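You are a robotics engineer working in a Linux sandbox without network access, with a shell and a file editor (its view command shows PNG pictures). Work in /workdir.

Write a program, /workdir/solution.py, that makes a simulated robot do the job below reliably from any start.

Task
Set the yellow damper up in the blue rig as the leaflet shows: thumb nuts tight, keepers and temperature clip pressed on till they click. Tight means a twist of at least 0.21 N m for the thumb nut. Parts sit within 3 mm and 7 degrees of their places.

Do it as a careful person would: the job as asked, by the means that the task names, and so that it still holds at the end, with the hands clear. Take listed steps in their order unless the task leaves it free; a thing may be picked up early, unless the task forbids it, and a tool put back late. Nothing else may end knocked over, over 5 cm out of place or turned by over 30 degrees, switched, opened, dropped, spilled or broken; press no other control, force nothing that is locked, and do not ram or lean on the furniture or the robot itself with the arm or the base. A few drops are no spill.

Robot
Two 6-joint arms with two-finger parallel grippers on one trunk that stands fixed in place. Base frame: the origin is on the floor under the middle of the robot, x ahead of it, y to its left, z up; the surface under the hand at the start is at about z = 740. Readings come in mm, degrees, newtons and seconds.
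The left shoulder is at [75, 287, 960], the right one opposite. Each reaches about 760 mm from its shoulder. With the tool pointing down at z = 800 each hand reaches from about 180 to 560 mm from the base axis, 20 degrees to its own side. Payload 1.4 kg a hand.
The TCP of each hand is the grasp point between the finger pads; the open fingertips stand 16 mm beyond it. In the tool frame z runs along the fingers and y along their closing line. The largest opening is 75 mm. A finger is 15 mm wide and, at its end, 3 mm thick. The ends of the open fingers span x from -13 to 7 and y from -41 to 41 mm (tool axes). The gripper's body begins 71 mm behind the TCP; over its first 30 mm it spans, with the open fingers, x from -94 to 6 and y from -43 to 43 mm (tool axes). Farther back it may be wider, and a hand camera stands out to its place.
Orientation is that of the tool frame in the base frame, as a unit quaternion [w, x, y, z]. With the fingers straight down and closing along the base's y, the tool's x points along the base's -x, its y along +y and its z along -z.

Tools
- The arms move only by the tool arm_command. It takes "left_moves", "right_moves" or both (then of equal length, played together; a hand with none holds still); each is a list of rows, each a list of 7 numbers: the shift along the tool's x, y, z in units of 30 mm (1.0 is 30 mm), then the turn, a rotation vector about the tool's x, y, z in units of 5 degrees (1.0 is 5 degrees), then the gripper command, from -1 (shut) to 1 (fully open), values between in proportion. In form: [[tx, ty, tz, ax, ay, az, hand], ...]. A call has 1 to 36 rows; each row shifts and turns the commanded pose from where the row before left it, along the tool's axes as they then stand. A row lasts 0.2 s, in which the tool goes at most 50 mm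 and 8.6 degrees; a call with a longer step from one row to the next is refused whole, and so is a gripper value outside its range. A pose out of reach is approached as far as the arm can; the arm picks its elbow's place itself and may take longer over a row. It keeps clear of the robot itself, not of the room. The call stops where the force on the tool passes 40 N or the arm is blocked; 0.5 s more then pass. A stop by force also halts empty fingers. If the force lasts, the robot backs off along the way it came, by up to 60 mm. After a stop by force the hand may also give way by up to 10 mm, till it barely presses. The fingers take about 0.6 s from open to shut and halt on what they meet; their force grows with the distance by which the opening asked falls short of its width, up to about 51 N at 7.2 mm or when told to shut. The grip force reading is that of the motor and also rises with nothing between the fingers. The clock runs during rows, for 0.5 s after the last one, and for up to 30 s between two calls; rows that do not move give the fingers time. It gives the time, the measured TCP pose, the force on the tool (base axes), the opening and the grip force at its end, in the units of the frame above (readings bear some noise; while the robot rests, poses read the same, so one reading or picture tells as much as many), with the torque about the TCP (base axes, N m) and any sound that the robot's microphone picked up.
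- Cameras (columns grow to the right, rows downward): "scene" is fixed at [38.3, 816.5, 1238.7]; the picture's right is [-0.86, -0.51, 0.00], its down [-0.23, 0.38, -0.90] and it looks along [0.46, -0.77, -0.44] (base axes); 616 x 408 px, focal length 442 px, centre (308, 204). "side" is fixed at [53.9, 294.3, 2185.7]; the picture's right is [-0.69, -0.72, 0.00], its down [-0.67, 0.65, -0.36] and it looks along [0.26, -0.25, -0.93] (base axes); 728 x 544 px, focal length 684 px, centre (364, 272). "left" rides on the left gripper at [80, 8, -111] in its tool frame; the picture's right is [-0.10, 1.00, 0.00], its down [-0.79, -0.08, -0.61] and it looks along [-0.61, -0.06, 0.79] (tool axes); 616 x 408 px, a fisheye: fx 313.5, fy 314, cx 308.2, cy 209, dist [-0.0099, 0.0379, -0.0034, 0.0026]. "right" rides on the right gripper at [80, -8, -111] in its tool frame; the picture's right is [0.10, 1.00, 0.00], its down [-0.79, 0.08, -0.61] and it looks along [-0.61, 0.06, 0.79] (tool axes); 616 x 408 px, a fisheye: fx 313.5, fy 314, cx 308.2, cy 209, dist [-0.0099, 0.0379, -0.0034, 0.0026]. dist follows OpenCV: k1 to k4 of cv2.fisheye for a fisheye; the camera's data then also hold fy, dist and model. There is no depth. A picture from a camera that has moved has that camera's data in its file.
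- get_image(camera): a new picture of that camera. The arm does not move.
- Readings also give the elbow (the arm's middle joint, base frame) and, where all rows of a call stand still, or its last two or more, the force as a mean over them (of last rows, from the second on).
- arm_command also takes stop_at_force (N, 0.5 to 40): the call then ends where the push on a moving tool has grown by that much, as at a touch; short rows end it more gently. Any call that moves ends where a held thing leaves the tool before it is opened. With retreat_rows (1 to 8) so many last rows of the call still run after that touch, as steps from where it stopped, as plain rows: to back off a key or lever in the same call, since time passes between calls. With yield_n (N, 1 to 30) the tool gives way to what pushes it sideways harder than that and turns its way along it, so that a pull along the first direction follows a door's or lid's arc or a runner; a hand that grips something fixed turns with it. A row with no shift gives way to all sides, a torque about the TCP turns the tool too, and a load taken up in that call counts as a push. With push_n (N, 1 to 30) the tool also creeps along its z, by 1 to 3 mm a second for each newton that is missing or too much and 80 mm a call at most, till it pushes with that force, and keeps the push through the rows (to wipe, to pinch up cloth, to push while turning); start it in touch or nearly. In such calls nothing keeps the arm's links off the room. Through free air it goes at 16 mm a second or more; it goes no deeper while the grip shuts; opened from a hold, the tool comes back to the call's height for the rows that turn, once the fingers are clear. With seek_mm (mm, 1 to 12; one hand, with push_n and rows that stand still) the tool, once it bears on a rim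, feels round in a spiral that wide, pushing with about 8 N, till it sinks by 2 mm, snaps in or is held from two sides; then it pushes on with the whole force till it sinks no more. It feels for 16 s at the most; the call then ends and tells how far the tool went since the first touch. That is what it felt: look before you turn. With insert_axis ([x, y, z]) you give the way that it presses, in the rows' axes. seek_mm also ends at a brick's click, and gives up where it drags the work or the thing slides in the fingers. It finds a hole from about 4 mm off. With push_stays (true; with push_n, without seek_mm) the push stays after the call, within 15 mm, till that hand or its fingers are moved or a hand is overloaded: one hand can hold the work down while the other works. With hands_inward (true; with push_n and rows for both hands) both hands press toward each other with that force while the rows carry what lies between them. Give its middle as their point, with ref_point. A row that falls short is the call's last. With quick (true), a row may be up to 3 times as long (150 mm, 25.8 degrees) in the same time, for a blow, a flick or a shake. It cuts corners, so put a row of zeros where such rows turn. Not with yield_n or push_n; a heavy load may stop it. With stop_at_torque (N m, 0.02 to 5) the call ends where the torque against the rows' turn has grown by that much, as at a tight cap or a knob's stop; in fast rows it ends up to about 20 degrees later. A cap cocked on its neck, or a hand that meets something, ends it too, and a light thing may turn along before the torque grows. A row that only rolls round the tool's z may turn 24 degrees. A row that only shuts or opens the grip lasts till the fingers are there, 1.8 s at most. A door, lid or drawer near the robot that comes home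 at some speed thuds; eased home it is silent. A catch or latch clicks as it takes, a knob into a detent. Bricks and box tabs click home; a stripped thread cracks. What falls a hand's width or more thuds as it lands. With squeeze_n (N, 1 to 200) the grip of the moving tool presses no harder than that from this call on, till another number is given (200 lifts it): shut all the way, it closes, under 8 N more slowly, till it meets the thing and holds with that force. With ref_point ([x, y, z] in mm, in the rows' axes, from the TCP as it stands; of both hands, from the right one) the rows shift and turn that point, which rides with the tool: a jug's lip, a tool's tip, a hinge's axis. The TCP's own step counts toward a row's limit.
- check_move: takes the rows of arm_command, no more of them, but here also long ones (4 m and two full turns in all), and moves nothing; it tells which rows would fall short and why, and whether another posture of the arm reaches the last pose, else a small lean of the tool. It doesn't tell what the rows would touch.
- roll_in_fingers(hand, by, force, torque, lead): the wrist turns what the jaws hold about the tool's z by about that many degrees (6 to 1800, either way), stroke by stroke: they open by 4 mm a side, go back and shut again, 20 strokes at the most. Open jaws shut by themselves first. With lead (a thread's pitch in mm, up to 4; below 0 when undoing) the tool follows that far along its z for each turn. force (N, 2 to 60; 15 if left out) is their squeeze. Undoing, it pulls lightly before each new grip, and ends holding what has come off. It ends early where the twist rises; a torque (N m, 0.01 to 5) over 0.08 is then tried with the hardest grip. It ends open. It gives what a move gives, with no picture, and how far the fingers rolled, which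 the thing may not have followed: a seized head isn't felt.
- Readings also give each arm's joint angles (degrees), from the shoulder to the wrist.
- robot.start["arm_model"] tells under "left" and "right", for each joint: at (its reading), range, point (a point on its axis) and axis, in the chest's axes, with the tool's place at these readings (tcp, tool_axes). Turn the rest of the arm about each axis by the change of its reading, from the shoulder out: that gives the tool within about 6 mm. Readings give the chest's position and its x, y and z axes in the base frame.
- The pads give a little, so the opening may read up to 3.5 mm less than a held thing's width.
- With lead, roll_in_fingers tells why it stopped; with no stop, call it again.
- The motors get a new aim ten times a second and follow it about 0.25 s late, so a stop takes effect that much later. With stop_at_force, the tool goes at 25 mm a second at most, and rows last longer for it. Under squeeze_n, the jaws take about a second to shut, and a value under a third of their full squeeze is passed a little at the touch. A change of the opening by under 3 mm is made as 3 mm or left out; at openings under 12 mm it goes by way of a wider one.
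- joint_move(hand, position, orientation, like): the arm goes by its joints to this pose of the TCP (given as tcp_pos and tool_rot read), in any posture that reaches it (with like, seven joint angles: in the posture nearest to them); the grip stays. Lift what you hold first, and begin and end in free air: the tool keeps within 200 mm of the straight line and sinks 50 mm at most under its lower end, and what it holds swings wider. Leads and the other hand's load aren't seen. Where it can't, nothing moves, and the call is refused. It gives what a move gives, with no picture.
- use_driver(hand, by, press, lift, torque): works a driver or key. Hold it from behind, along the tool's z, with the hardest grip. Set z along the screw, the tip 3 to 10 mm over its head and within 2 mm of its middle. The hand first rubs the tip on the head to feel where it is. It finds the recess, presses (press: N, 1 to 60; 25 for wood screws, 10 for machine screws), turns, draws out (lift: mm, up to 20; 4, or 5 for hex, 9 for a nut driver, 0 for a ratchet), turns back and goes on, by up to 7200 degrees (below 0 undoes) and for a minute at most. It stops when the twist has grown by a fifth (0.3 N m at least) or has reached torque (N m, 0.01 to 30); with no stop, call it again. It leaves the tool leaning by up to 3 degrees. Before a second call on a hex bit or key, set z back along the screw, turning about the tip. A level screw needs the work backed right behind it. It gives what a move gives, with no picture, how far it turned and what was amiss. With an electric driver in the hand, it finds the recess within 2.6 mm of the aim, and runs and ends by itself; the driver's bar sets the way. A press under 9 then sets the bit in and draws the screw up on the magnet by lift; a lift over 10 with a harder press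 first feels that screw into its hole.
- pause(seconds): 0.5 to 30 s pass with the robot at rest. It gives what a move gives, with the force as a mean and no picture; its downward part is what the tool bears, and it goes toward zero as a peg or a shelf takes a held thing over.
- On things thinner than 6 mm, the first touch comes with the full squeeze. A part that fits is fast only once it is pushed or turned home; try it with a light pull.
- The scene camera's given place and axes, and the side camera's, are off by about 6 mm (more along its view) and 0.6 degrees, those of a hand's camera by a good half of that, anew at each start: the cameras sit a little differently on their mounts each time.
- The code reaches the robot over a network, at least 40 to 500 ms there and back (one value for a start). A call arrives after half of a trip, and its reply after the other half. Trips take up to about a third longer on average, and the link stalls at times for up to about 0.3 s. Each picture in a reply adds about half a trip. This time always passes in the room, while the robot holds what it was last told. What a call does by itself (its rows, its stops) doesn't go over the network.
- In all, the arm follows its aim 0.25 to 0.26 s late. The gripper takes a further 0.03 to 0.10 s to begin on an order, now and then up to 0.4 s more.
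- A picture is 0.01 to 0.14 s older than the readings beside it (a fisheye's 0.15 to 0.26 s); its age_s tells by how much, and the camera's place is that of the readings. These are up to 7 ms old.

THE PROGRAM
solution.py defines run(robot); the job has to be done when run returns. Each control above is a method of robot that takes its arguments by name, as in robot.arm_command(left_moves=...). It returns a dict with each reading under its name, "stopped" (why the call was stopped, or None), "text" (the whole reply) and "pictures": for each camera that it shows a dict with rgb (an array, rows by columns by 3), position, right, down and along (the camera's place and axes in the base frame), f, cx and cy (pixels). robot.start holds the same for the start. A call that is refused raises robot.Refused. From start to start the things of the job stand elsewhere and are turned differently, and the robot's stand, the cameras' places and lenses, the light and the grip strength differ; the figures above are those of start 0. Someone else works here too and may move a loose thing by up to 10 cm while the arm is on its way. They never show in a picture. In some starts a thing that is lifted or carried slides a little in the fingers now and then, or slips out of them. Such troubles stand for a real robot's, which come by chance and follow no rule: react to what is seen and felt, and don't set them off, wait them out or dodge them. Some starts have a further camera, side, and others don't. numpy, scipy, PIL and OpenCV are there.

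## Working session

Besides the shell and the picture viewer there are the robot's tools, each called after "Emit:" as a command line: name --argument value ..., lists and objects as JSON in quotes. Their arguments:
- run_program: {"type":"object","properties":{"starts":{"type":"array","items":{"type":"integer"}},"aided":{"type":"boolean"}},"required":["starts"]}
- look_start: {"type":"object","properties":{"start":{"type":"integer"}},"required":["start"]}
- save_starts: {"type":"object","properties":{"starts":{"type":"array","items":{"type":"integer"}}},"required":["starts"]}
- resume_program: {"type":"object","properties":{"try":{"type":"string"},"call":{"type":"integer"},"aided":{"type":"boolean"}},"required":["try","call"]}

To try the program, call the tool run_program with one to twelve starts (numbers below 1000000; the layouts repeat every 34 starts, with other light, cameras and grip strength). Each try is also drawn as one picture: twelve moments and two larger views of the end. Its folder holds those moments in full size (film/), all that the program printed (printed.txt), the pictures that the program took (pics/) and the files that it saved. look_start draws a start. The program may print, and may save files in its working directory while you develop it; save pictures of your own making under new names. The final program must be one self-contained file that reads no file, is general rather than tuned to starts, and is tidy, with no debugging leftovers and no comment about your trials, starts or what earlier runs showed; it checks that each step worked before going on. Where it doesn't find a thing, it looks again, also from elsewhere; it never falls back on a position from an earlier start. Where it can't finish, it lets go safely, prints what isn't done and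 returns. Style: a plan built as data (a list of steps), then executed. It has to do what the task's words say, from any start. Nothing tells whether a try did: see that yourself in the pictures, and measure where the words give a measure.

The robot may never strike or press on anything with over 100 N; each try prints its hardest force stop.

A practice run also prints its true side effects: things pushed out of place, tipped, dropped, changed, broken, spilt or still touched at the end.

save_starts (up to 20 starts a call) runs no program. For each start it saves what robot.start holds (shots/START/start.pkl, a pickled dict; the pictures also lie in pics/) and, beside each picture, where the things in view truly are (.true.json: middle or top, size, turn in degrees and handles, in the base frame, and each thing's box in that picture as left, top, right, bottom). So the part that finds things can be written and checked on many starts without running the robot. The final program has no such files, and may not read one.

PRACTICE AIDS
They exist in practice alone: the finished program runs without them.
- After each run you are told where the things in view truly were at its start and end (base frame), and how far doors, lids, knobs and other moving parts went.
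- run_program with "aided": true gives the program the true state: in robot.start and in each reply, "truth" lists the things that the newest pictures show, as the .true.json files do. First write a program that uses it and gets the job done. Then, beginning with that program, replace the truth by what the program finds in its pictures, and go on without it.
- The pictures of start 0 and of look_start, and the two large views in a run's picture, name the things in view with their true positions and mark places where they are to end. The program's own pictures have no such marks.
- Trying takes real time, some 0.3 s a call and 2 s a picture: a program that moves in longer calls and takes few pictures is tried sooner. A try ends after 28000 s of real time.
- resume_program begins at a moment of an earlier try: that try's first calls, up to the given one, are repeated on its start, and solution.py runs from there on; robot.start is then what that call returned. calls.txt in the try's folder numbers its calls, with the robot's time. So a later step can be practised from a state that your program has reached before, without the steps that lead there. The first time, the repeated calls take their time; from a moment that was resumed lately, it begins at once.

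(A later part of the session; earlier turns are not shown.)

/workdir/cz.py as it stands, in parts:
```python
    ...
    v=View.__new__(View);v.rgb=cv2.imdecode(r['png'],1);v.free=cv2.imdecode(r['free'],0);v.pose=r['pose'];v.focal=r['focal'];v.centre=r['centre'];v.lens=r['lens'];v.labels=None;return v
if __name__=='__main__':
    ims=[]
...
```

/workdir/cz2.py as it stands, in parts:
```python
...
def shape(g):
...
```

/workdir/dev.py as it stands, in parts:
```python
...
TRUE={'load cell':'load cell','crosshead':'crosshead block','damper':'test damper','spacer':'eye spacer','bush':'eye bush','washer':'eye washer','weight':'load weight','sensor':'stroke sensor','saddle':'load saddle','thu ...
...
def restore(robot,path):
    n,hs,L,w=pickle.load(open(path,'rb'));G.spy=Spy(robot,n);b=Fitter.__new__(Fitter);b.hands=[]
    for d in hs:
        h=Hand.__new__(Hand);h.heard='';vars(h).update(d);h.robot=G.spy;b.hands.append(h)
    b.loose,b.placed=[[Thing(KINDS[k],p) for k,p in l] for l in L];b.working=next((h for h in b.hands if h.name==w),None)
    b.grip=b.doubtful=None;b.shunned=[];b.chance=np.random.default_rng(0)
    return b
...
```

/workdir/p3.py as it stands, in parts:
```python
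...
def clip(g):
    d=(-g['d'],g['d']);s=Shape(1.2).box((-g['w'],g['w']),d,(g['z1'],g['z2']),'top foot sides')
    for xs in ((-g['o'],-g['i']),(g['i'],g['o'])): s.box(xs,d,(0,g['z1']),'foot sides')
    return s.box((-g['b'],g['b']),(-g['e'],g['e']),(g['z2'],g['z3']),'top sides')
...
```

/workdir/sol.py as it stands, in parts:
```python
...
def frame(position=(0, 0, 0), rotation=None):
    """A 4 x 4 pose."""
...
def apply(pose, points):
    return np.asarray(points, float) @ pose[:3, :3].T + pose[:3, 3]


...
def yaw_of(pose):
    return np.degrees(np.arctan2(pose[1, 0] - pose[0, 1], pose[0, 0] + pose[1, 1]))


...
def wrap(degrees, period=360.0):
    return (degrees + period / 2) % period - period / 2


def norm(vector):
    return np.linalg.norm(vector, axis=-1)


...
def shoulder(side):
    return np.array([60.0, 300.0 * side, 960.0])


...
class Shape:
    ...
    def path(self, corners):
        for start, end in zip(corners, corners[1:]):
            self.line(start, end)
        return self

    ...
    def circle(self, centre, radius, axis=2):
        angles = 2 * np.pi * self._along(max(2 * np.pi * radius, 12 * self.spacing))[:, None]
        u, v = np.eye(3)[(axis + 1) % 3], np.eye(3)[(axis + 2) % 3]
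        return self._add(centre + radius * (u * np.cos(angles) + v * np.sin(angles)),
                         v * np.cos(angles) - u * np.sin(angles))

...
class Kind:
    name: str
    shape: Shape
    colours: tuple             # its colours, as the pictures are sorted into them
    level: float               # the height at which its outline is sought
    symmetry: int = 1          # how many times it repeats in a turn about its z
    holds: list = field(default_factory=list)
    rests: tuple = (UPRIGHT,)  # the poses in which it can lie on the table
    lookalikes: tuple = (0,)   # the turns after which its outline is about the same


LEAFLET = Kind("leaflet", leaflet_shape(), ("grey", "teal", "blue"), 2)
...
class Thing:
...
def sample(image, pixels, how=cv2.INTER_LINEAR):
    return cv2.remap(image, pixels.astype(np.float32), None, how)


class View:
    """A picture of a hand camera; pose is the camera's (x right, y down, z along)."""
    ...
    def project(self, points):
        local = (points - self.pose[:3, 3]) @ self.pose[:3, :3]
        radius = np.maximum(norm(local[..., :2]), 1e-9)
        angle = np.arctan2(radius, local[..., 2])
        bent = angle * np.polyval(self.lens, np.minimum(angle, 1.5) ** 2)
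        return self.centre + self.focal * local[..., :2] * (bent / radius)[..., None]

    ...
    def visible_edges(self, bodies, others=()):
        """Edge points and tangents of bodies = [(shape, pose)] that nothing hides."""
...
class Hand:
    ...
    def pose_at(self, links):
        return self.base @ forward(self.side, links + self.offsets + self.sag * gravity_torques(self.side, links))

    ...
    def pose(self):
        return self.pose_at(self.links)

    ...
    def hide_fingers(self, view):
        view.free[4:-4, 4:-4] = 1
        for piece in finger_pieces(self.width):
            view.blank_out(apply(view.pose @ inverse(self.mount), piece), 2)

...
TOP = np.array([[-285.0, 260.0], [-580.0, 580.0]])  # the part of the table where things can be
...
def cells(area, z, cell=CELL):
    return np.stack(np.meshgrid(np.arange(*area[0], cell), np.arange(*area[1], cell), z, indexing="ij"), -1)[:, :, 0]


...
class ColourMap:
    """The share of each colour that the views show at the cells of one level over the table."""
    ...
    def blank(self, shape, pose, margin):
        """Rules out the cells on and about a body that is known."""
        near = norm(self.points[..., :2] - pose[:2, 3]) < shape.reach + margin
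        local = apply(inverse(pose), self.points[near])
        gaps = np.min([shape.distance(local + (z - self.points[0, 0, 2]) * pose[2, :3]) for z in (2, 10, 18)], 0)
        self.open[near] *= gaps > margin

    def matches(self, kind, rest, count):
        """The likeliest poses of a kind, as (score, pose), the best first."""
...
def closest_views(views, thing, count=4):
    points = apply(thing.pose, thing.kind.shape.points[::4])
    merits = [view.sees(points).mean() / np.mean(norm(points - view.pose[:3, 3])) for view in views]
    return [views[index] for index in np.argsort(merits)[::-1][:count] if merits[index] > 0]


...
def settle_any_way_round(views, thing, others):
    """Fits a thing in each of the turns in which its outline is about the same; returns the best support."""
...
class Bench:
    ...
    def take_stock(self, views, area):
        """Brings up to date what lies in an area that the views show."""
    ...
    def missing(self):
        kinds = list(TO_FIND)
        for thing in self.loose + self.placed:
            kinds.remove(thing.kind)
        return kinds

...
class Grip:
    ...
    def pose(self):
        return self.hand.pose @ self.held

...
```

Emit:
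run_program --starts '[0,1,2,3,4,5,6,7,8,9,10,11]' --aided true

```text
start 0: the program ran to its end; ended at 152 s after 84 calls; force stops 0; side effects: none; picture: runs/038_start0/film.png
truly, at the start (base frame, mm): load cell middle [594.0, 312.0, 775.0], turned -65.0 degrees; crosshead block middle [373.0, -368.0, 775.0], turned 142.0 degrees; test damper middle [298.0, -68.0, 758.0], turned -89.0 degrees; eye spacer middle [378.0, 448.0, 746.0], turned 140.0 degrees; eye bush middle [646.0, 138.0, 753.0], turned 30.0 degrees; eye washer middle [413.0, 335.0, 760.0], turned -57.0 degrees; load weight middle [560.0, -331.0, 747.0], turned 106.0 degrees; eye spacer middle [398.0, -213.0, 746.0], turned -94.0 degrees; eye bush middle [413.0, -89.0, 753.0], turned -24.0 degrees; eye washer middle [446.0, 285.0, 760.0], turned -57.0 degrees; load weight middle [468.0, -519.0, 747.0], turned 161.0 degrees; stroke sensor middle [350.0, -67.0, 748.0], turned -88.0 degrees; load saddle middle [723.0, -280.0, 762.0], turned 171.0 degrees; thumb nut middle [474.0, 434.0, 748.0], turned 126.0 degrees; sensor keeper middle [339.0, 119.0, 747.0], turned -66.0 degrees; thumb nut middle [629.0, -270.0, 748.0], turned 53.0 degrees
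truly, at the end (base frame, mm): load cell middle [594.0, 312.0, 775.0], turned -65.0 degrees; crosshead block middle [373.0, -368.0, 775.0], turned 142.0 degrees; test damper middle [298.0, -68.0, 758.0], turned -89.0 degrees; eye spacer middle [378.0, 448.0, 746.0], turned 140.0 degrees; eye bush middle [646.0, 138.0, 753.0], turned 30.0 degrees; eye washer middle [413.0, 335.0, 760.0], turned -57.0 degrees; load weight middle [560.0, -331.0, 747.0], turned 106.0 degrees; eye spacer middle [398.0, -213.0, 746.0], turned -94.0 degrees; eye bush middle [413.0, -89.0, 753.0], turned -24.0 degrees; eye washer middle [446.0, 285.0, 760.0], turned -57.0 degrees; load weight middle [468.0, -519.0, 747.0], turned 161.0 degrees; stroke sensor middle [350.0, -67.0, 748.0], turned -88.0 degrees; load saddle middle [723.0, -280.0, 762.0], turned 171.0 degrees; thumb nut middle [474.0, 434.0, 748.0], turned 126.0 degrees; sensor keeper middle [339.0, 119.0, 747.0], turned -66.0 degrees; thumb nut middle [629.0, -270.0, 748.0], turned 53.0 degrees
[] 27.032714647

start 1: the program ran to its end; ended at 155 s after 84 calls; force stops 0; side effects: none; picture: runs/038_start1/film.png
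truly, at the start (base frame, mm): load cell middle [503.0, 507.0, 775.0], turned -8.0 degrees; crosshead block middle [469.0, -169.0, 775.0], turned 36.0 degrees; test damper middle [212.0, 187.0, 758.0], turned -84.0 degrees; eye spacer middle [218.0, 497.0, 746.0], turned 36.0 degrees; eye bush middle [537.0, 346.0, 753.0], turned 174.0 degrees; eye washer middle [391.0, 565.0, 760.0], turned -103.0 degrees; load weight middle [242.0, -22.0, 747.0], turned 162.0 degrees; eye spacer middle [217.0, -108.0, 746.0], turned -10.0 degrees; eye bush middle [517.0, 146.0, 753.0], turned -39.0 degrees; eye washer middle [378.0, 506.0, 760.0], turned -103.0 degrees; load weight middle [518.0, -27.0, 747.0], turned -176.0 degrees; stroke sensor middle [277.0, 175.0, 748.0], turned -91.0 degrees; load saddle middle [313.0, -168.0, 762.0], turned 23.0 degrees; thumb nut middle [244.0, 582.0, 748.0], turned 120.0 degrees; sensor keeper middle [220.0, 360.0, 747.0], turned -107.0 degrees; thumb nut middle [579.0, -61.0, 748.0], turned 103.0 degrees
truly, at the end (base frame, mm): load cell middle [503.0, 507.0, 775.0], turned -8.0 degrees; crosshead block middle [469.0, -169.0, 775.0], turned 36.0 degrees; test damper middle [212.0, 187.0, 758.0], turned -84.0 degrees; eye spacer middle [218.0, 497.0, 746.0], turned 36.0 degrees; eye bush middle [537.0, 346.0, 753.0], turned 174.0 degrees; eye washer middle [391.0, 565.0, 760.0], turned -103.0 degrees; load weight middle [242.0, -22.0, 747.0], turned 162.0 degrees; eye spacer middle [217.0, -108.0, 746.0], turned -10.0 degrees; eye bush middle [517.0, 146.0, 753.0], turned -39.0 degrees; eye washer middle [378.0, 506.0, 760.0], turned -103.0 degrees; load weight middle [518.0, -27.0, 747.0], turned -176.0 degrees; stroke sensor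 middle [277.0, 175.0, 748.0], turned -91.0 degrees; load saddle middle [313.0, -168.0, 762.0], turned 23.0 degrees; thumb nut middle [244.0, 582.0, 748.0], turned 120.0 degrees; sensor keeper middle [220.0, 360.0, 747.0], turned -107.0 degrees; thumb nut middle [579.0, -61.0, 748.0], turned 103.0 degrees
['washer', 'washer'] 26.334564677

start 2: the program ran to its end; ended at 177 s after 84 calls; force stops 0; side effects: none; picture: runs/038_start2/film.png
truly, at the start (base frame, mm): load cell middle [674.0, 417.0, 775.0], turned 93.0 degrees; crosshead block middle [560.0, -320.0, 775.0], turned -103.0 degrees; test damper middle [344.0, 127.0, 758.0], turned 96.0 degrees; eye spacer middle [573.0, 545.0, 746.0], turned 60.0 degrees; eye bush middle [362.0, 377.0, 753.0], turned 10.0 degrees; eye washer middle [468.0, 428.0, 760.0], turned -114.0 degrees; load weight middle [653.0, -98.0, 747.0], turned 83.0 degrees; eye spacer middle [484.0, -292.0, 746.0], turned 97.0 degrees; eye bush middle [359.0, -54.0, 753.0], turned 70.0 degrees; eye washer middle [443.0, 373.0, 760.0], turned -114.0 degrees; load weight middle [395.0, -405.0, 747.0], turned 116.0 degrees; stroke sensor middle [427.0, 37.0, 748.0], turned -80.0 degrees; load saddle middle [644.0, -252.0, 762.0], turned -156.0 degrees; thumb nut middle [404.0, 537.0, 748.0], turned -90.0 degrees; sensor keeper middle [342.0, 492.0, 747.0], turned -162.0 degrees; thumb nut middle [349.0, -132.0, 748.0], turned 157.0 degrees
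truly, at the end (base frame, mm): load cell middle [674.0, 417.0, 775.0], turned 93.0 degrees; crosshead block middle [560.0, -320.0, 775.0], turned -103.0 degrees; test damper middle [344.0, 127.0, 758.0], turned 96.0 degrees; eye spacer middle [573.0, 545.0, 746.0], turned 60.0 degrees; eye bush middle [362.0, 377.0, 753.0], turned 10.0 degrees; eye washer middle [468.0, 428.0, 760.0], turned -114.0 degrees; load weight middle [653.0, -98.0, 747.0], turned 83.0 degrees; eye spacer middle [484.0, -292.0, 746.0], turned 97.0 degrees; eye bush middle [359.0, -54.0, 753.0], turned 70.0 degrees; eye washer middle [443.0, 373.0, 760.0], turned -114.0 degrees; load weight middle [395.0, -405.0, 747.0], turned 116.0 degrees; stroke sensor middle [427.0, 37.0, 748.0], turned -80.0 degrees; load saddle middle [644.0, -252.0, 762.0], turned -156.0 degrees; thumb nut middle [404.0, 537.0, 748.0], turned -90.0 degrees; sensor keeper middle [342.0, 492.0, 747.0], turned -162.0 degrees; thumb nut middle [349.0, -132.0, 748.0], turned 157.0 degrees
[] 26.931590845

start 3: the program ran to its end; ended at 178 s after 84 calls; force stops 0; side effects: none; picture: runs/038_start3/film.png
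truly, at the start (base frame, mm): load cell middle [613.0, 519.0, 775.0], turned 141.0 degrees; crosshead block middle [599.0, -228.0, 775.0], turned -57.0 degrees; test damper middle [221.0, 187.0, 758.0], turned -92.0 degrees; eye spacer middle [273.0, 405.0, 746.0], turned -61.0 degrees; eye bush middle [210.0, 473.0, 753.0], turned 127.0 degrees; eye washer middle [430.0, 537.0, 760.0], turned -100.0 degrees; load weight middle [390.0, -275.0, 747.0], turned -82.0 degrees; eye spacer middle [239.0, -30.0, 746.0], turned -97.0 degrees; eye bush middle [335.0, -2.0, 753.0], turned -54.0 degrees; eye washer middle [420.0, 478.0, 760.0], turned -100.0 degrees; load weight middle [459.0, -142.0, 747.0], turned -12.0 degrees; stroke sensor middle [291.0, 195.0, 748.0], turned -99.0 degrees; load saddle middle [599.0, -103.0, 762.0], turned -62.0 degrees; thumb nut middle [333.0, 477.0, 748.0], turned -49.0 degrees; sensor keeper middle [292.0, 543.0, 747.0], turned 107.0 degrees; thumb nut middle [335.0, -147.0, 748.0], turned 122.0 degrees
truly, at the end (base frame, mm): load cell middle [613.0, 519.0, 775.0], turned 141.0 degrees; crosshead block middle [599.0, -228.0, 775.0], turned -57.0 degrees; test damper middle [221.0, 187.0, 758.0], turned -92.0 degrees; eye spacer middle [273.0, 405.0, 746.0], turned -61.0 degrees; eye bush middle [210.0, 473.0, 753.0], turned 127.0 degrees; eye washer middle [430.0, 537.0, 760.0], turned -100.0 degrees; load weight middle [390.0, -275.0, 747.0], turned -82.0 degrees; eye spacer middle [239.0, -30.0, 746.0], turned -97.0 degrees; eye bush middle [335.0, -2.0, 753.0], turned -54.0 degrees; eye washer middle [420.0, 478.0, 760.0], turned -100.0 degrees; load weight middle [459.0, -142.0, 747.0], turned -12.0 degrees; stroke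 sensor middle [291.0, 195.0, 748.0], turned -99.0 degrees; load saddle middle [599.0, -103.0, 762.0], turned -62.0 degrees; thumb nut middle [333.0, 477.0, 748.0], turned -49.0 degrees; sensor keeper middle [292.0, 543.0, 747.0], turned 107.0 degrees; thumb nut middle [335.0, -147.0, 748.0], turned 122.0 degrees
[] 25.208861638

start 4: the program ran to its end; ended at 156 s after 84 calls; force stops 0; side effects: none; picture: runs/038_start4/film.png
truly, at the start (base frame, mm): load cell middle [586.0, 182.0, 775.0], turned 123.0 degrees; crosshead block middle [597.0, -144.0, 775.0], turned 78.0 degrees; test damper middle [227.0, -5.0, 758.0], turned -92.0 degrees; eye spacer middle [400.0, 450.0, 746.0], turned 178.0 degrees; eye bush middle [227.0, 225.0, 753.0], turned -61.0 degrees; eye washer middle [495.0, 429.0, 760.0], turned -88.0 degrees; load weight middle [387.0, -220.0, 747.0], turned -9.0 degrees; eye spacer middle [289.0, -100.0, 746.0], turned 4.0 degrees; eye bush middle [358.0, 12.0, 753.0], turned -79.0 degrees; eye washer middle [497.0, 369.0, 760.0], turned -88.0 degrees; load weight middle [269.0, -235.0, 747.0], turned 81.0 degrees; stroke sensor middle [295.0, 123.0, 748.0], turned -102.0 degrees; load saddle middle [539.0, -339.0, 762.0], turned -68.0 degrees; thumb nut middle [311.0, 354.0, 748.0], turned -142.0 degrees; sensor keeper middle [454.0, 585.0, 747.0], turned 17.0 degrees; thumb nut middle [457.0, -242.0, 748.0], turned -175.0 degrees
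truly, at the end (base frame, mm): load cell middle [586.0, 182.0, 775.0], turned 123.0 degrees; crosshead block middle [597.0, -144.0, 775.0], turned 78.0 degrees; test damper middle [227.0, -5.0, 758.0], turned -92.0 degrees; eye spacer middle [400.0, 450.0, 746.0], turned 178.0 degrees; eye bush middle [227.0, 225.0, 753.0], turned -61.0 degrees; eye washer middle [495.0, 429.0, 760.0], turned -88.0 degrees; load weight middle [387.0, -220.0, 747.0], turned -9.0 degrees; eye spacer middle [289.0, -100.0, 746.0], turned 4.0 degrees; eye bush middle [358.0, 12.0, 753.0], turned -79.0 degrees; eye washer middle [497.0, 369.0, 760.0], turned -88.0 degrees; load weight middle [269.0, -235.0, 747.0], turned 81.0 degrees; stroke sensor middle [295.0, 123.0, 748.0], turned -102.0 degrees; load saddle middle [539.0, -339.0, 762.0], turned -68.0 degrees; thumb nut middle [311.0, 354.0, 748.0], turned -142.0 degrees; sensor keeper middle [454.0, 585.0, 747.0], turned 17.0 degrees; thumb nut middle [457.0, -242.0, 748.0], turned -175.0 degrees
[] 25.021195465

start 5: the program ran to its end; ended at 149 s after 84 calls; force stops 0; side effects: none; picture: runs/038_start5/film.png
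truly, at the start (base frame, mm): load cell middle [722.0, 308.0, 775.0], turned -149.0 degrees; crosshead block middle [327.0, -314.0, 775.0], turned -56.0 degrees; test damper middle [312.0, -5.0, 758.0], turned -96.0 degrees; eye spacer middle [327.0, 318.0, 746.0], turned 74.0 degrees; eye bush middle [647.0, 75.0, 753.0], turned 164.0 degrees; eye washer middle [421.0, 330.0, 760.0], turned -90.0 degrees; load weight middle [467.0, -537.0, 747.0], turned 97.0 degrees; eye spacer middle [418.0, -405.0, 746.0], turned -67.0 degrees; eye bush middle [288.0, -198.0, 753.0], turned 138.0 degrees; eye washer middle [422.0, 270.0, 760.0], turned -90.0 degrees; load weight middle [606.0, -457.0, 747.0], turned -43.0 degrees; stroke sensor middle [399.0, -56.0, 748.0], turned -89.0 degrees; load saddle middle [438.0, -318.0, 762.0], turned -117.0 degrees; thumb nut middle [497.0, 340.0, 748.0], turned 148.0 degrees; sensor keeper middle [279.0, 176.0, 747.0], turned 65.0 degrees; thumb nut middle [247.0, -88.0, 748.0], turned 175.0 degrees
truly, at the end (base frame, mm): load cell middle [722.0, 308.0, 775.0], turned -149.0 degrees; crosshead block middle [327.0, -314.0, 775.0], turned -56.0 degrees; test damper middle [312.0, -5.0, 758.0], turned -96.0 degrees; eye spacer middle [327.0, 318.0, 746.0], turned 74.0 degrees; eye bush middle [647.0, 75.0, 753.0], turned 164.0 degrees; eye washer middle [421.0, 330.0, 760.0], turned -90.0 degrees; load weight middle [467.0, -537.0, 747.0], turned 97.0 degrees; eye spacer middle [418.0, -405.0, 746.0], turned -67.0 degrees; eye bush middle [288.0, -198.0, 753.0], turned 138.0 degrees; eye washer middle [422.0, 270.0, 760.0], turned -90.0 degrees; load weight middle [606.0, -457.0, 747.0], turned -43.0 degrees; stroke sensor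 middle [399.0, -56.0, 748.0], turned -89.0 degrees; load saddle middle [438.0, -318.0, 762.0], turned -117.0 degrees; thumb nut middle [497.0, 340.0, 748.0], turned 148.0 degrees; sensor keeper middle [279.0, 176.0, 747.0], turned 65.0 degrees; thumb nut middle [247.0, -88.0, 748.0], turned 175.0 degrees
[] 27.059480458

start 6: the program ran to its end; ended at 143 s after 84 calls; force stops 0; side effects: none; picture: runs/038_start6/film.png
truly, at the start (base frame, mm): load cell middle [658.0, 495.0, 775.0], turned 91.0 degrees; crosshead block middle [494.0, -315.0, 775.0], turned 174.0 degrees; test damper middle [372.0, 131.0, 758.0], turned -95.0 degrees; eye spacer middle [342.0, 468.0, 746.0], turned 122.0 degrees; eye bush middle [431.0, 319.0, 753.0], turned -178.0 degrees; eye washer middle [566.0, 485.0, 760.0], turned -78.0 degrees; load weight middle [411.0, -190.0, 747.0], turned 78.0 degrees; eye spacer middle [426.0, -86.0, 746.0], turned 143.0 degrees; eye bush middle [400.0, -353.0, 753.0], turned -84.0 degrees; eye washer middle [579.0, 426.0, 760.0], turned -78.0 degrees; load weight middle [340.0, -111.0, 747.0], turned -102.0 degrees; stroke sensor middle [435.0, 104.0, 748.0], turned -85.0 degrees; load saddle middle [671.0, -154.0, 762.0], turned -37.0 degrees; thumb nut middle [302.0, 87.0, 748.0], turned 58.0 degrees; sensor keeper middle [567.0, 543.0, 747.0], turned -163.0 degrees; thumb nut middle [526.0, -209.0, 748.0], turned 79.0 degrees
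truly, at the end (base frame, mm): load cell middle [658.0, 495.0, 775.0], turned 91.0 degrees; crosshead block middle [494.0, -315.0, 775.0], turned 174.0 degrees; test damper middle [372.0, 131.0, 758.0], turned -95.0 degrees; eye spacer middle [342.0, 468.0, 746.0], turned 122.0 degrees; eye bush middle [431.0, 319.0, 753.0], turned -178.0 degrees; eye washer middle [566.0, 485.0, 760.0], turned -78.0 degrees; load weight middle [411.0, -190.0, 747.0], turned 78.0 degrees; eye spacer middle [426.0, -86.0, 746.0], turned 143.0 degrees; eye bush middle [400.0, -353.0, 753.0], turned -84.0 degrees; eye washer middle [579.0, 426.0, 760.0], turned -78.0 degrees; load weight middle [340.0, -111.0, 747.0], turned -102.0 degrees; stroke sensor middle [435.0, 104.0, 748.0], turned -85.0 degrees; load saddle middle [671.0, -154.0, 762.0], turned -37.0 degrees; thumb nut middle [302.0, 87.0, 748.0], turned 58.0 degrees; sensor keeper middle [567.0, 543.0, 747.0], turned -163.0 degrees; thumb nut middle [526.0, -209.0, 748.0], turned 79.0 degrees
[] 26.919291473

start 7: the program ran to its end; ended at 157 s after 84 calls; force stops 0; side effects: none; picture: runs/038_start7/film.png
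truly, at the start (base frame, mm): load cell middle [263.0, 429.0, 775.0], turned 10.0 degrees; crosshead block middle [301.0, -230.0, 775.0], turned 15.0 degrees; test damper middle [263.0, 76.0, 758.0], turned -91.0 degrees; eye spacer middle [268.0, 269.0, 746.0], turned 179.0 degrees; eye bush middle [533.0, 387.0, 753.0], turned -2.0 degrees; eye washer middle [472.0, 461.0, 760.0], turned -93.0 degrees; load weight middle [476.0, -254.0, 747.0], turned 84.0 degrees; eye spacer middle [204.0, 192.0, 746.0], turned 18.0 degrees; eye bush middle [330.0, -61.0, 753.0], turned 157.0 degrees; eye washer middle [469.0, 401.0, 760.0], turned -93.0 degrees; load weight middle [406.0, -343.0, 747.0], turned 131.0 degrees; stroke sensor middle [346.0, 142.0, 748.0], turned -90.0 degrees; load saddle middle [568.0, -305.0, 762.0], turned 19.0 degrees; thumb nut middle [562.0, 272.0, 748.0], turned -151.0 degrees; sensor keeper middle [683.0, 378.0, 747.0], turned -79.0 degrees; thumb nut middle [270.0, -151.0, 748.0], turned 25.0 degrees
truly, at the end (base frame, mm): load cell middle [263.0, 429.0, 775.0], turned 10.0 degrees; crosshead block middle [301.0, -230.0, 775.0], turned 15.0 degrees; test damper middle [263.0, 76.0, 758.0], turned -91.0 degrees; eye spacer middle [268.0, 269.0, 746.0], turned 179.0 degrees; eye bush middle [533.0, 387.0, 753.0], turned -2.0 degrees; eye washer middle [472.0, 461.0, 760.0], turned -93.0 degrees; load weight middle [476.0, -254.0, 747.0], turned 84.0 degrees; eye spacer middle [204.0, 192.0, 746.0], turned 18.0 degrees; eye bush middle [330.0, -61.0, 753.0], turned 157.0 degrees; eye washer middle [469.0, 401.0, 760.0], turned -93.0 degrees; load weight middle [406.0, -343.0, 747.0], turned 131.0 degrees; stroke sensor middle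 [346.0, 142.0, 748.0], turned -90.0 degrees; load saddle middle [568.0, -305.0, 762.0], turned 19.0 degrees; thumb nut middle [562.0, 272.0, 748.0], turned -151.0 degrees; sensor keeper middle [683.0, 378.0, 747.0], turned -79.0 degrees; thumb nut middle [270.0, -151.0, 748.0], turned 25.0 degrees
[] 25.696537227

start 8: the program ran to its end; ended at 162 s after 84 calls; force stops 0; side effects: none; picture: runs/038_start8/film.png
truly, at the start (base frame, mm): load cell middle [494.0, 589.0, 775.0], turned 154.0 degrees; crosshead block middle [665.0, -170.0, 775.0], turned 36.0 degrees; test damper middle [278.0, 255.0, 758.0], turned -90.0 degrees; eye spacer middle [407.0, 306.0, 746.0], turned 84.0 degrees; eye bush middle [600.0, 404.0, 753.0], turned 133.0 degrees; eye washer middle [443.0, 504.0, 760.0], turned -89.0 degrees; load weight middle [321.0, -65.0, 747.0], turned -12.0 degrees; eye spacer middle [392.0, -36.0, 746.0], turned 103.0 degrees; eye bush middle [607.0, 44.0, 753.0], turned -14.0 degrees; eye washer middle [444.0, 444.0, 760.0], turned -89.0 degrees; load weight middle [428.0, -265.0, 747.0], turned 155.0 degrees; stroke sensor middle [351.0, 121.0, 748.0], turned -78.0 degrees; load saddle middle [338.0, -179.0, 762.0], turned 116.0 degrees; thumb nut middle [541.0, 442.0, 748.0], turned 116.0 degrees; sensor keeper middle [314.0, 509.0, 747.0], turned 157.0 degrees; thumb nut middle [297.0, -257.0, 748.0], turned -111.0 degrees
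truly, at the end (base frame, mm): load cell middle [494.0, 589.0, 775.0], turned 154.0 degrees; crosshead block middle [665.0, -170.0, 775.0], turned 36.0 degrees; test damper middle [278.0, 255.0, 758.0], turned -90.0 degrees; eye spacer middle [407.0, 306.0, 746.0], turned 84.0 degrees; eye bush middle [600.0, 404.0, 753.0], turned 133.0 degrees; eye washer middle [443.0, 504.0, 760.0], turned -89.0 degrees; load weight middle [321.0, -65.0, 747.0], turned -12.0 degrees; eye spacer middle [392.0, -36.0, 746.0], turned 103.0 degrees; eye bush middle [607.0, 44.0, 753.0], turned -14.0 degrees; eye washer middle [444.0, 444.0, 760.0], turned -89.0 degrees; load weight middle [428.0, -265.0, 747.0], turned 155.0 degrees; stroke sensor middle [351.0, 121.0, 748.0], turned -78.0 degrees; load saddle middle [338.0, -179.0, 762.0], turned 116.0 degrees; thumb nut middle [541.0, 442.0, 748.0], turned 116.0 degrees; sensor keeper middle [314.0, 509.0, 747.0], turned 157.0 degrees; thumb nut middle [297.0, -257.0, 748.0], turned -111.0 degrees
[] 26.385707694

start 9: the program ran to its end; ended at 150 s after 84 calls; force stops 0; side effects: none; picture: runs/038_start9/film.png
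truly, at the start (base frame, mm): load cell middle [544.0, 409.0, 775.0], turned 47.0 degrees; crosshead block middle [583.0, -273.0, 775.0], turned 167.0 degrees; test damper middle [250.0, -24.0, 758.0], turned -90.0 degrees; eye spacer middle [552.0, 309.0, 746.0], turned -138.0 degrees; eye bush middle [358.0, 282.0, 753.0], turned -169.0 degrees; eye washer middle [377.0, 405.0, 760.0], turned -70.0 degrees; load weight middle [313.0, -199.0, 747.0], turned 5.0 degrees; eye spacer middle [273.0, -295.0, 746.0], turned -57.0 degrees; eye bush middle [226.0, -397.0, 753.0], turned -144.0 degrees; eye washer middle [398.0, 348.0, 760.0], turned -70.0 degrees; load weight middle [507.0, -359.0, 747.0], turned 158.0 degrees; stroke sensor middle [329.0, -19.0, 748.0], turned -78.0 degrees; load saddle middle [397.0, -303.0, 762.0], turned -22.0 degrees; thumb nut middle [333.0, 476.0, 748.0], turned 130.0 degrees; sensor keeper middle [274.0, 358.0, 747.0], turned 128.0 degrees; thumb nut middle [233.0, -232.0, 748.0], turned -13.0 degrees
truly, at the end (base frame, mm): load cell middle [544.0, 409.0, 775.0], turned 47.0 degrees; crosshead block middle [583.0, -273.0, 775.0], turned 167.0 degrees; test damper middle [250.0, -24.0, 758.0], turned -90.0 degrees; eye spacer middle [552.0, 309.0, 746.0], turned -138.0 degrees; eye bush middle [358.0, 282.0, 753.0], turned -169.0 degrees; eye washer middle [377.0, 405.0, 760.0], turned -70.0 degrees; load weight middle [313.0, -199.0, 747.0], turned 5.0 degrees; eye spacer middle [273.0, -295.0, 746.0], turned -57.0 degrees; eye bush middle [226.0, -397.0, 753.0], turned -144.0 degrees; eye washer middle [398.0, 348.0, 760.0], turned -70.0 degrees; load weight middle [507.0, -359.0, 747.0], turned 158.0 degrees; stroke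 sensor middle [329.0, -19.0, 748.0], turned -78.0 degrees; load saddle middle [397.0, -303.0, 762.0], turned -22.0 degrees; thumb nut middle [333.0, 476.0, 748.0], turned 130.0 degrees; sensor keeper middle [274.0, 358.0, 747.0], turned 128.0 degrees; thumb nut middle [233.0, -232.0, 748.0], turned -13.0 degrees
['leaflet', 'washer'] 29.565447039

start 10: the program ran to its end; ended at 146 s after 84 calls; force stops 0; side effects: none; picture: runs/038_start10/film.png
truly, at the start (base frame, mm): load cell middle [662.0, 389.0, 775.0], turned -37.0 degrees; crosshead block middle [550.0, -446.0, 775.0], turned 104.0 degrees; test damper middle [258.0, -36.0, 758.0], turned -94.0 degrees; eye spacer middle [316.0, 426.0, 746.0], turned 97.0 degrees; eye bush middle [418.0, 279.0, 753.0], turned 147.0 degrees; eye washer middle [324.0, 252.0, 760.0], turned -85.0 degrees; load weight middle [285.0, -478.0, 747.0], turned -168.0 degrees; eye spacer middle [552.0, -300.0, 746.0], turned -69.0 degrees; eye bush middle [373.0, -308.0, 753.0], turned 58.0 degrees; eye washer middle [330.0, 193.0, 760.0], turned -85.0 degrees; load weight middle [237.0, -341.0, 747.0], turned -102.0 degrees; stroke sensor middle [332.0, 39.0, 748.0], turned 82.0 degrees; load saddle middle [413.0, -441.0, 762.0], turned 160.0 degrees; thumb nut middle [316.0, 334.0, 748.0], turned -65.0 degrees; sensor keeper middle [512.0, 331.0, 747.0], turned -97.0 degrees; thumb nut middle [338.0, -204.0, 748.0], turned 122.0 degrees
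truly, at the end (base frame, mm): load cell middle [662.0, 389.0, 775.0], turned -37.0 degrees; crosshead block middle [550.0, -446.0, 775.0], turned 104.0 degrees; test damper middle [258.0, -36.0, 758.0], turned -94.0 degrees; eye spacer middle [316.0, 426.0, 746.0], turned 97.0 degrees; eye bush middle [418.0, 279.0, 753.0], turned 147.0 degrees; eye washer middle [324.0, 252.0, 760.0], turned -85.0 degrees; load weight middle [285.0, -478.0, 747.0], turned -168.0 degrees; eye spacer middle [552.0, -300.0, 746.0], turned -69.0 degrees; eye bush middle [373.0, -308.0, 753.0], turned 58.0 degrees; eye washer middle [330.0, 193.0, 760.0], turned -85.0 degrees; load weight middle [237.0, -341.0, 747.0], turned -102.0 degrees; stroke sensor middle [332.0, 39.0, 748.0], turned 82.0 degrees; load saddle middle [413.0, -441.0, 762.0], turned 160.0 degrees; thumb nut middle [316.0, 334.0, 748.0], turned -65.0 degrees; sensor keeper middle [512.0, 331.0, 747.0], turned -97.0 degrees; thumb nut middle [338.0, -204.0, 748.0], turned 122.0 degrees
[] 26.402887765

start 11: the program ran to its end; ended at 187 s after 84 calls; force stops 0; side effects: none; picture: runs/038_start11/film.png
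truly, at the start (base frame, mm): load cell middle [645.0, 392.0, 775.0], turned -174.0 degrees; crosshead block middle [637.0, -204.0, 775.0], turned 64.0 degrees; test damper middle [245.0, 35.0, 758.0], turned -95.0 degrees; eye spacer middle [494.0, 411.0, 746.0], turned 8.0 degrees; eye bush middle [580.0, 190.0, 753.0], turned -27.0 degrees; eye washer middle [384.0, 398.0, 760.0], turned -84.0 degrees; load weight middle [257.0, -382.0, 747.0], turned 25.0 degrees; eye spacer middle [263.0, -170.0, 746.0], turned -80.0 degrees; eye bush middle [592.0, -342.0, 753.0], turned -174.0 degrees; eye washer middle [390.0, 339.0, 760.0], turned -84.0 degrees; load weight middle [405.0, -330.0, 747.0], turned 174.0 degrees; stroke sensor middle [336.0, 81.0, 748.0], turned -99.0 degrees; load saddle middle [517.0, -278.0, 762.0], turned 91.0 degrees; thumb nut middle [311.0, 287.0, 748.0], turned 82.0 degrees; sensor keeper middle [258.0, 458.0, 747.0], turned 61.0 degrees; thumb nut middle [296.0, -282.0, 748.0], turned -103.0 degrees
truly, at the end (base frame, mm): load cell middle [645.0, 392.0, 775.0], turned -174.0 degrees; crosshead block middle [637.0, -204.0, 775.0], turned 64.0 degrees; test damper middle [245.0, 35.0, 758.0], turned -95.0 degrees; eye spacer middle [494.0, 411.0, 746.0], turned 8.0 degrees; eye bush middle [580.0, 190.0, 753.0], turned -27.0 degrees; eye washer middle [384.0, 398.0, 760.0], turned -84.0 degrees; load weight middle [257.0, -382.0, 747.0], turned 25.0 degrees; eye spacer middle [263.0, -170.0, 746.0], turned -80.0 degrees; eye bush middle [592.0, -342.0, 753.0], turned -174.0 degrees; eye washer middle [390.0, 339.0, 760.0], turned -84.0 degrees; load weight middle [405.0, -330.0, 747.0], turned 174.0 degrees; stroke sensor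 middle [336.0, 81.0, 748.0], turned -99.0 degrees; load saddle middle [517.0, -278.0, 762.0], turned 91.0 degrees; thumb nut middle [311.0, 287.0, 748.0], turned 82.0 degrees; sensor keeper middle [258.0, 458.0, 747.0], turned 61.0 degrees; thumb nut middle [296.0, -282.0, 748.0], turned -103.0 degrees
[] 26.420196873
```

```bash
cd /workdir; cat > bm.py <<'E'
import os,sys,glob,json
os.environ['OMP_NUM_THREADS']='1'
from dev import *
import dev
class R: start={};Refused=Exception
MID={'load cell':(0,31,35.5),'crosshead':(0,-12.5,35.5),'damper':(0,0,18),'spacer':(0,0,6),'bush':(0,0,13.5),'washer':(0,0,1.5),'weight':(0,0,7),'sensor':(0,0,8),'saddle':(0,0,22.5),'thumb nut':(0,0,8),'keeper':(0,0,7.5)}
sol.note=lambda *a:None
def rest(path):
    cwd=os.getcwd();path=os.path.abspath(path);os.chdir('/tmp');b=restore(R,path);os.chdir(cwd);return b
def load(d):
    b=rest(d+'/c0.pkl');sv=pickle.load(open(d+'/sv.pkl','rb'));st=sv[-1];views=[]
    for r in sv[:-1]:
        h=next(h for h in b.hands if h.name==r['hand']);p=dict(st['pictures'][h.name]);p['rgb']=cv2.imdecode(r['png'],1)
        v=View(p,h.pose_at(r['links'])@h.mount);v.hand,v.links=h,r['links'];h.width=75;h.hide_fingers(v);views.append(v)
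    return b,views
def truth(s):
    T={}
    for f in glob.glob(f'/workdir/shots/{s%34}/pics/*.true.json'):
        for t in json.load(open(f))['things']: T[(t['name'],tuple(t['centre']))]=t
    return list(T.values())
def start_of(d): return int(d.rstrip('/').split('start')[-1])
def origin(b):
    o=-np.mean([apply(h.base,shoulder(h.side))[:2]-shoulder(h.side)[:2] for h in b.hands],0)
    return np.round((o-(15,27.8))/50)*50+(15,27.8)
def errors(b,s):
    o=np.r_[origin(b),740];out=[]
    for t in truth(s):
        k=next(k for k,n in TRUE.items() if n==t['name']);c=[x for x in b.loose if x.kind.name==k]
        if not c: out.append((k,999,0));continue
        x=min(c,key=lambda x:norm(apply(x.pose,MID[k])+o-t['centre']))
        out.append((k,norm((apply(x.pose,MID[k])+o-t['centre'])),wrap(yaw_of(x.pose)-t['yaw']-90,360/x.kind.symmetry)*(x.kind.symmetry<5)))
    return out
def mosaic(views,area=((-300,400),(-600,600)),z=5,cell=1.0):
    P=cells(np.array(area),z,cell);acc=np.zeros(P.shape);W=np.zeros(P.shape[:2])
    for v in views:
        px=v.project(P);t=v.pose[:3,3]-P;w=(300**2*t[...,2]/norm(t)**3)**6*sample(v.free,px,cv2.INTER_NEAREST)
        acc+=sample(v.rgb,px)*w[...,None];W+=w
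    return (acc/(W[...,None]+1e-30)).astype(np.uint8)[...,::-1].copy()
def overlay(b,views,area=((-300,400),(-600,600)),cell=1.0):
    im=mosaic(views,area,5,cell)
    for t in b.loose+b.placed:
        for p in apply(t.pose,t.kind.shape.points[::2]):
            cv2.circle(im,(int((p[1]-area[1][0])/cell),int((p[0]-area[0][0])/cell)),0,(255,0,255))
    return im[::-1,::-1].copy()
def draw(v,bodies,k=2,col=(255,0,255),im=None):
    if im is None: im=cv2.resize(v.rgb[...,::-1].copy(),None,fx=k,fy=k,interpolation=cv2.INTER_CUBIC)
    for u in v.project(v.visible_edges(bodies)[0]): cv2.circle(im,tuple(((u+.5)*k*16-8).astype(int)),10,col,-1,cv2.LINE_AA,4)
    return im
def grid(ims,cols,out='/workdir/v/a.png'):
    ims=list(ims)
    while len(ims)%cols: ims.append(ims[0]*0)
    cv2.imwrite(out,np.vstack([np.hstack(ims[i:i+cols]) for i in range(0,len(ims),cols)]))
def report(b,d):
    e=errors(b,start_of(d))
    print(d,origin(b),'missing',[k.name for k in b.missing()],'bad',[(k,round(x,1),round(y)) for k,x,y in e if x>2.5 or abs(y)>2],'leaflet',[(t.pose[:2,3].round(),round(yaw_of(t.pose))) for t in b.loose if t.kind is LEAFLET],flush=True)
if __name__=='__main__':
    for d in sorted(sum([glob.glob('runs/'+a) for a in sys.argv[2:]],[]),key=start_of):
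        if sys.argv[1]=='saved': b=rest(d+'/c0.pkl')
        else: b,views=load(d);b.loose=[];b.take_stock(views,TOP)
        report(b,d)
E
python bm.py saved '038_*'; python - <<'E'
from bm import *
ims=[]
for s in (1,9):
    b,v=load('runs/038_start%d'%s);ims.append(overlay(b,v))
grid(ims,1)
E
```

```text
runs/038_start0 [515.  -22.2] missing [] bad [] leaflet [(array([177.,  58.]), -1)]
runs/038_start1 [415.  177.8] missing ['washer', 'washer'] bad [('washer', 999, 0), ('washer', 999, 0)] leaflet [(array([170.,   4.]), 1)]
runs/038_start2 [565.   77.8] missing [] bad [] leaflet [(array([186.,  24.]), -3)]
runs/038_start3 [465.  177.8] missing [] bad [] leaflet [(array([185.,  23.]), 5)]
runs/038_start4 [465.   77.8] missing [] bad [] leaflet [(array([193.,  84.]), 3)]
runs/038_start5 [515.  -22.2] missing [] bad [] leaflet [(array([189., -79.]), -2)]
runs/038_start6 [565.  127.8] missing [] bad [] leaflet [(array([145., 135.]), -2)]
runs/038_start7 [465.   77.8] missing [] bad [] leaflet [(array([151.,  20.]), 3)]
runs/038_start8 [515.  127.8] missing [] bad [] leaflet [(array([143.,  84.]), 1)]
runs/038_start9 [465.   27.8] missing ['leaflet', 'washer'] bad [('washer', np.float64(60.7), 0)] leaflet []
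runs/038_start10 [465.  -22.2] missing [] bad [] leaflet [(array([174., -77.]), 0)]
runs/038_start11 [465.   27.8] missing [] bad [] leaflet [(array([191.,  63.]), 4)]
```

View /workdir/v/a.png

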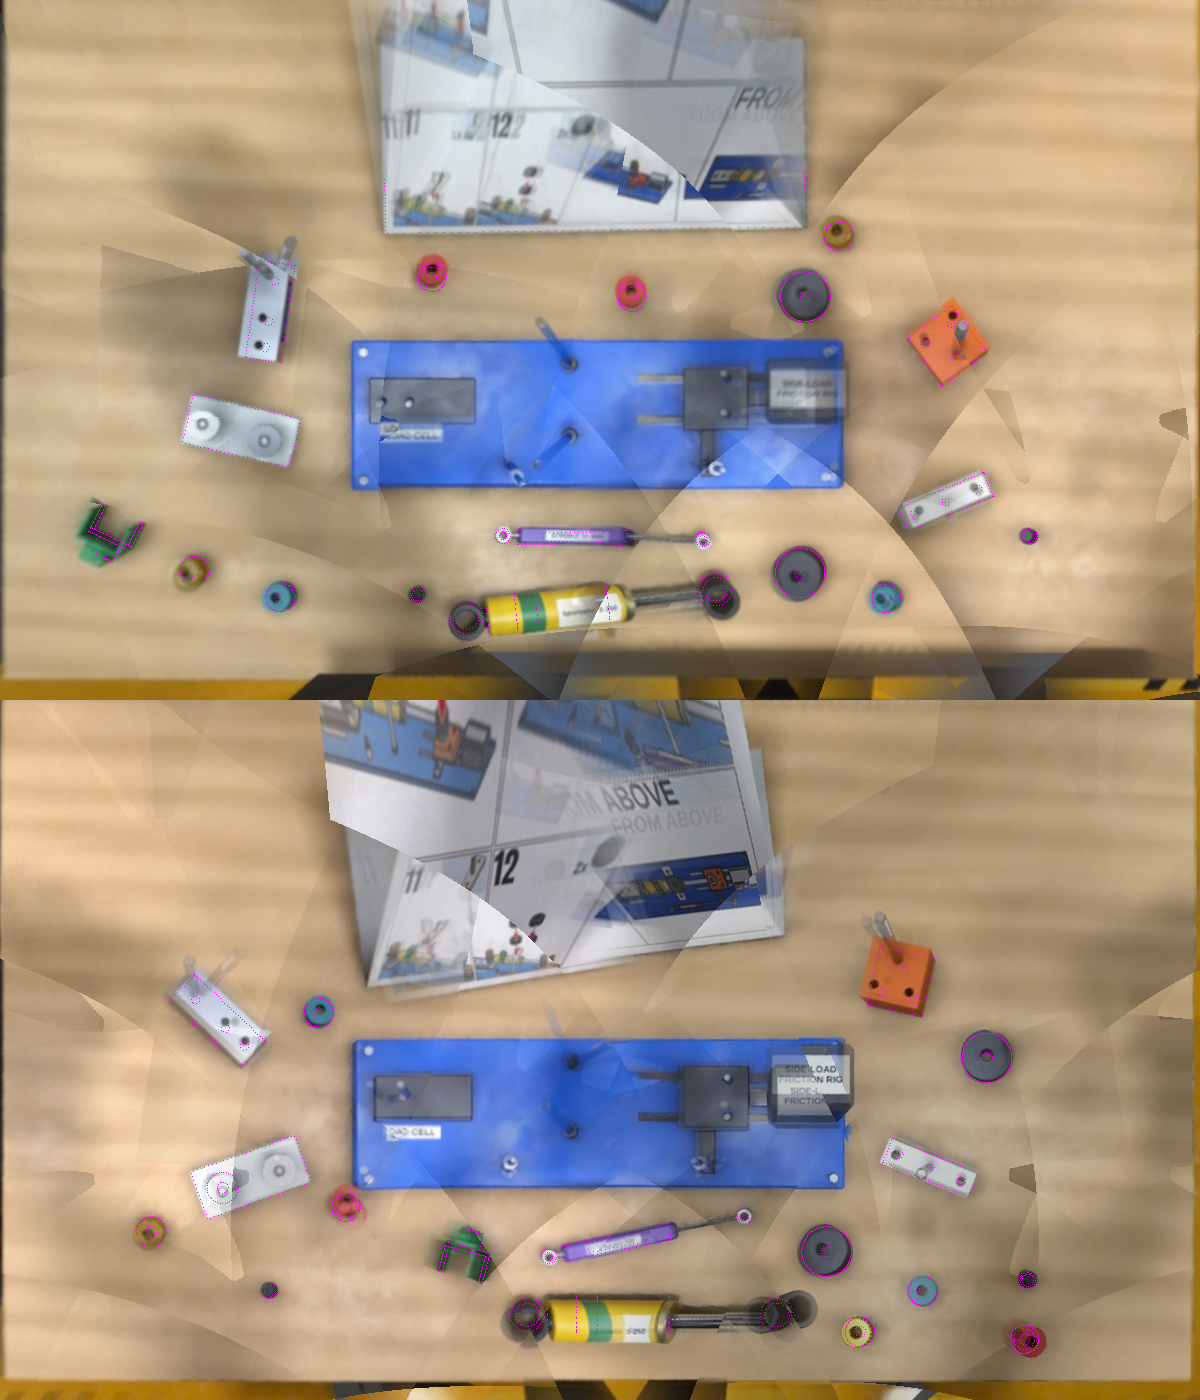

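```bash
cd /workdir; grep -h washer runs/038_start*/log.txt | cut -c1-90 | grep -v missing | awk '{printf "%s/%s ",$4,$5} END{print ""}'; python - <<'E'
from bm import *
ims=[]
for s in (1,9,3):
    b,vs=load('runs/038_start%d'%s);st=[t for t in b.loose if t.kind is STAND][0]
    for v in closest_views(vs,st):
        c=v.project(apply(st.pose,(0,0,15))).astype(int);x0,y0=np.clip(c-(80,70),0,(616-160,408-140))
        im=cv2.resize(v.rgb[...,::-1].copy(),None,fx=2.2,fy=2.2,interpolation=cv2.INTER_CUBIC)
        ims.append(im[int(y0*2.2):int(y0*2.2)+308,int(x0*2.2):int(x0*2.2)+352])
grid(ims,4)
b,vs=load('runs/038_start9')
m=ColourMap(vs,TOP,2);m.blank(RIG,frame(),0)
for sc,p in m.matches(LEAFLET,UPRIGHT,5):
    t=Thing(LEAFLET,p);print(sc,p[:2,3],yaw_of(p),settle_any_way_round(closest_views(vs,t),t,[(RIG,frame())]),t.pose[:2,3],yaw_of(t.pose))
E
```

```text
0.54/641 0.47/650 0.26/640 0.23/639 0.50/638 0.54/624 0.46/642 0.46/557 0.45/654 0.47/627 0.45/638 0.38/643 0.50/593 0.47/605 0.41/639 0.35/649 0.32/639 0.34/637 0.46/599 0.48/624 0.41/619 0.35/643 0.30/623 0.31/600 
0.5573561 [260.2   38.54] -178.86792452830193 0.08905500485152602 [262.62  35.27] -178.2062798299417
0.53478426 [260.2   56.54] -178.86792452830193 0.08647444873200956 [261.34  53.65] -178.14652952492483
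0.5155769 [260.2   19.46] 178.86792452830187 0.04119862850496149 [258.26  25.59] 178.3193037390428
0.51245403 [260.2   74.54] -178.86792452830193 0.08744467983921488 [261.72  71.3 ] -179.0854216593903
0.5111286 [260.2    1.46] 178.86792452830187 0.0027541341669062316 [260.2    1.51] 178.86490444383344
```

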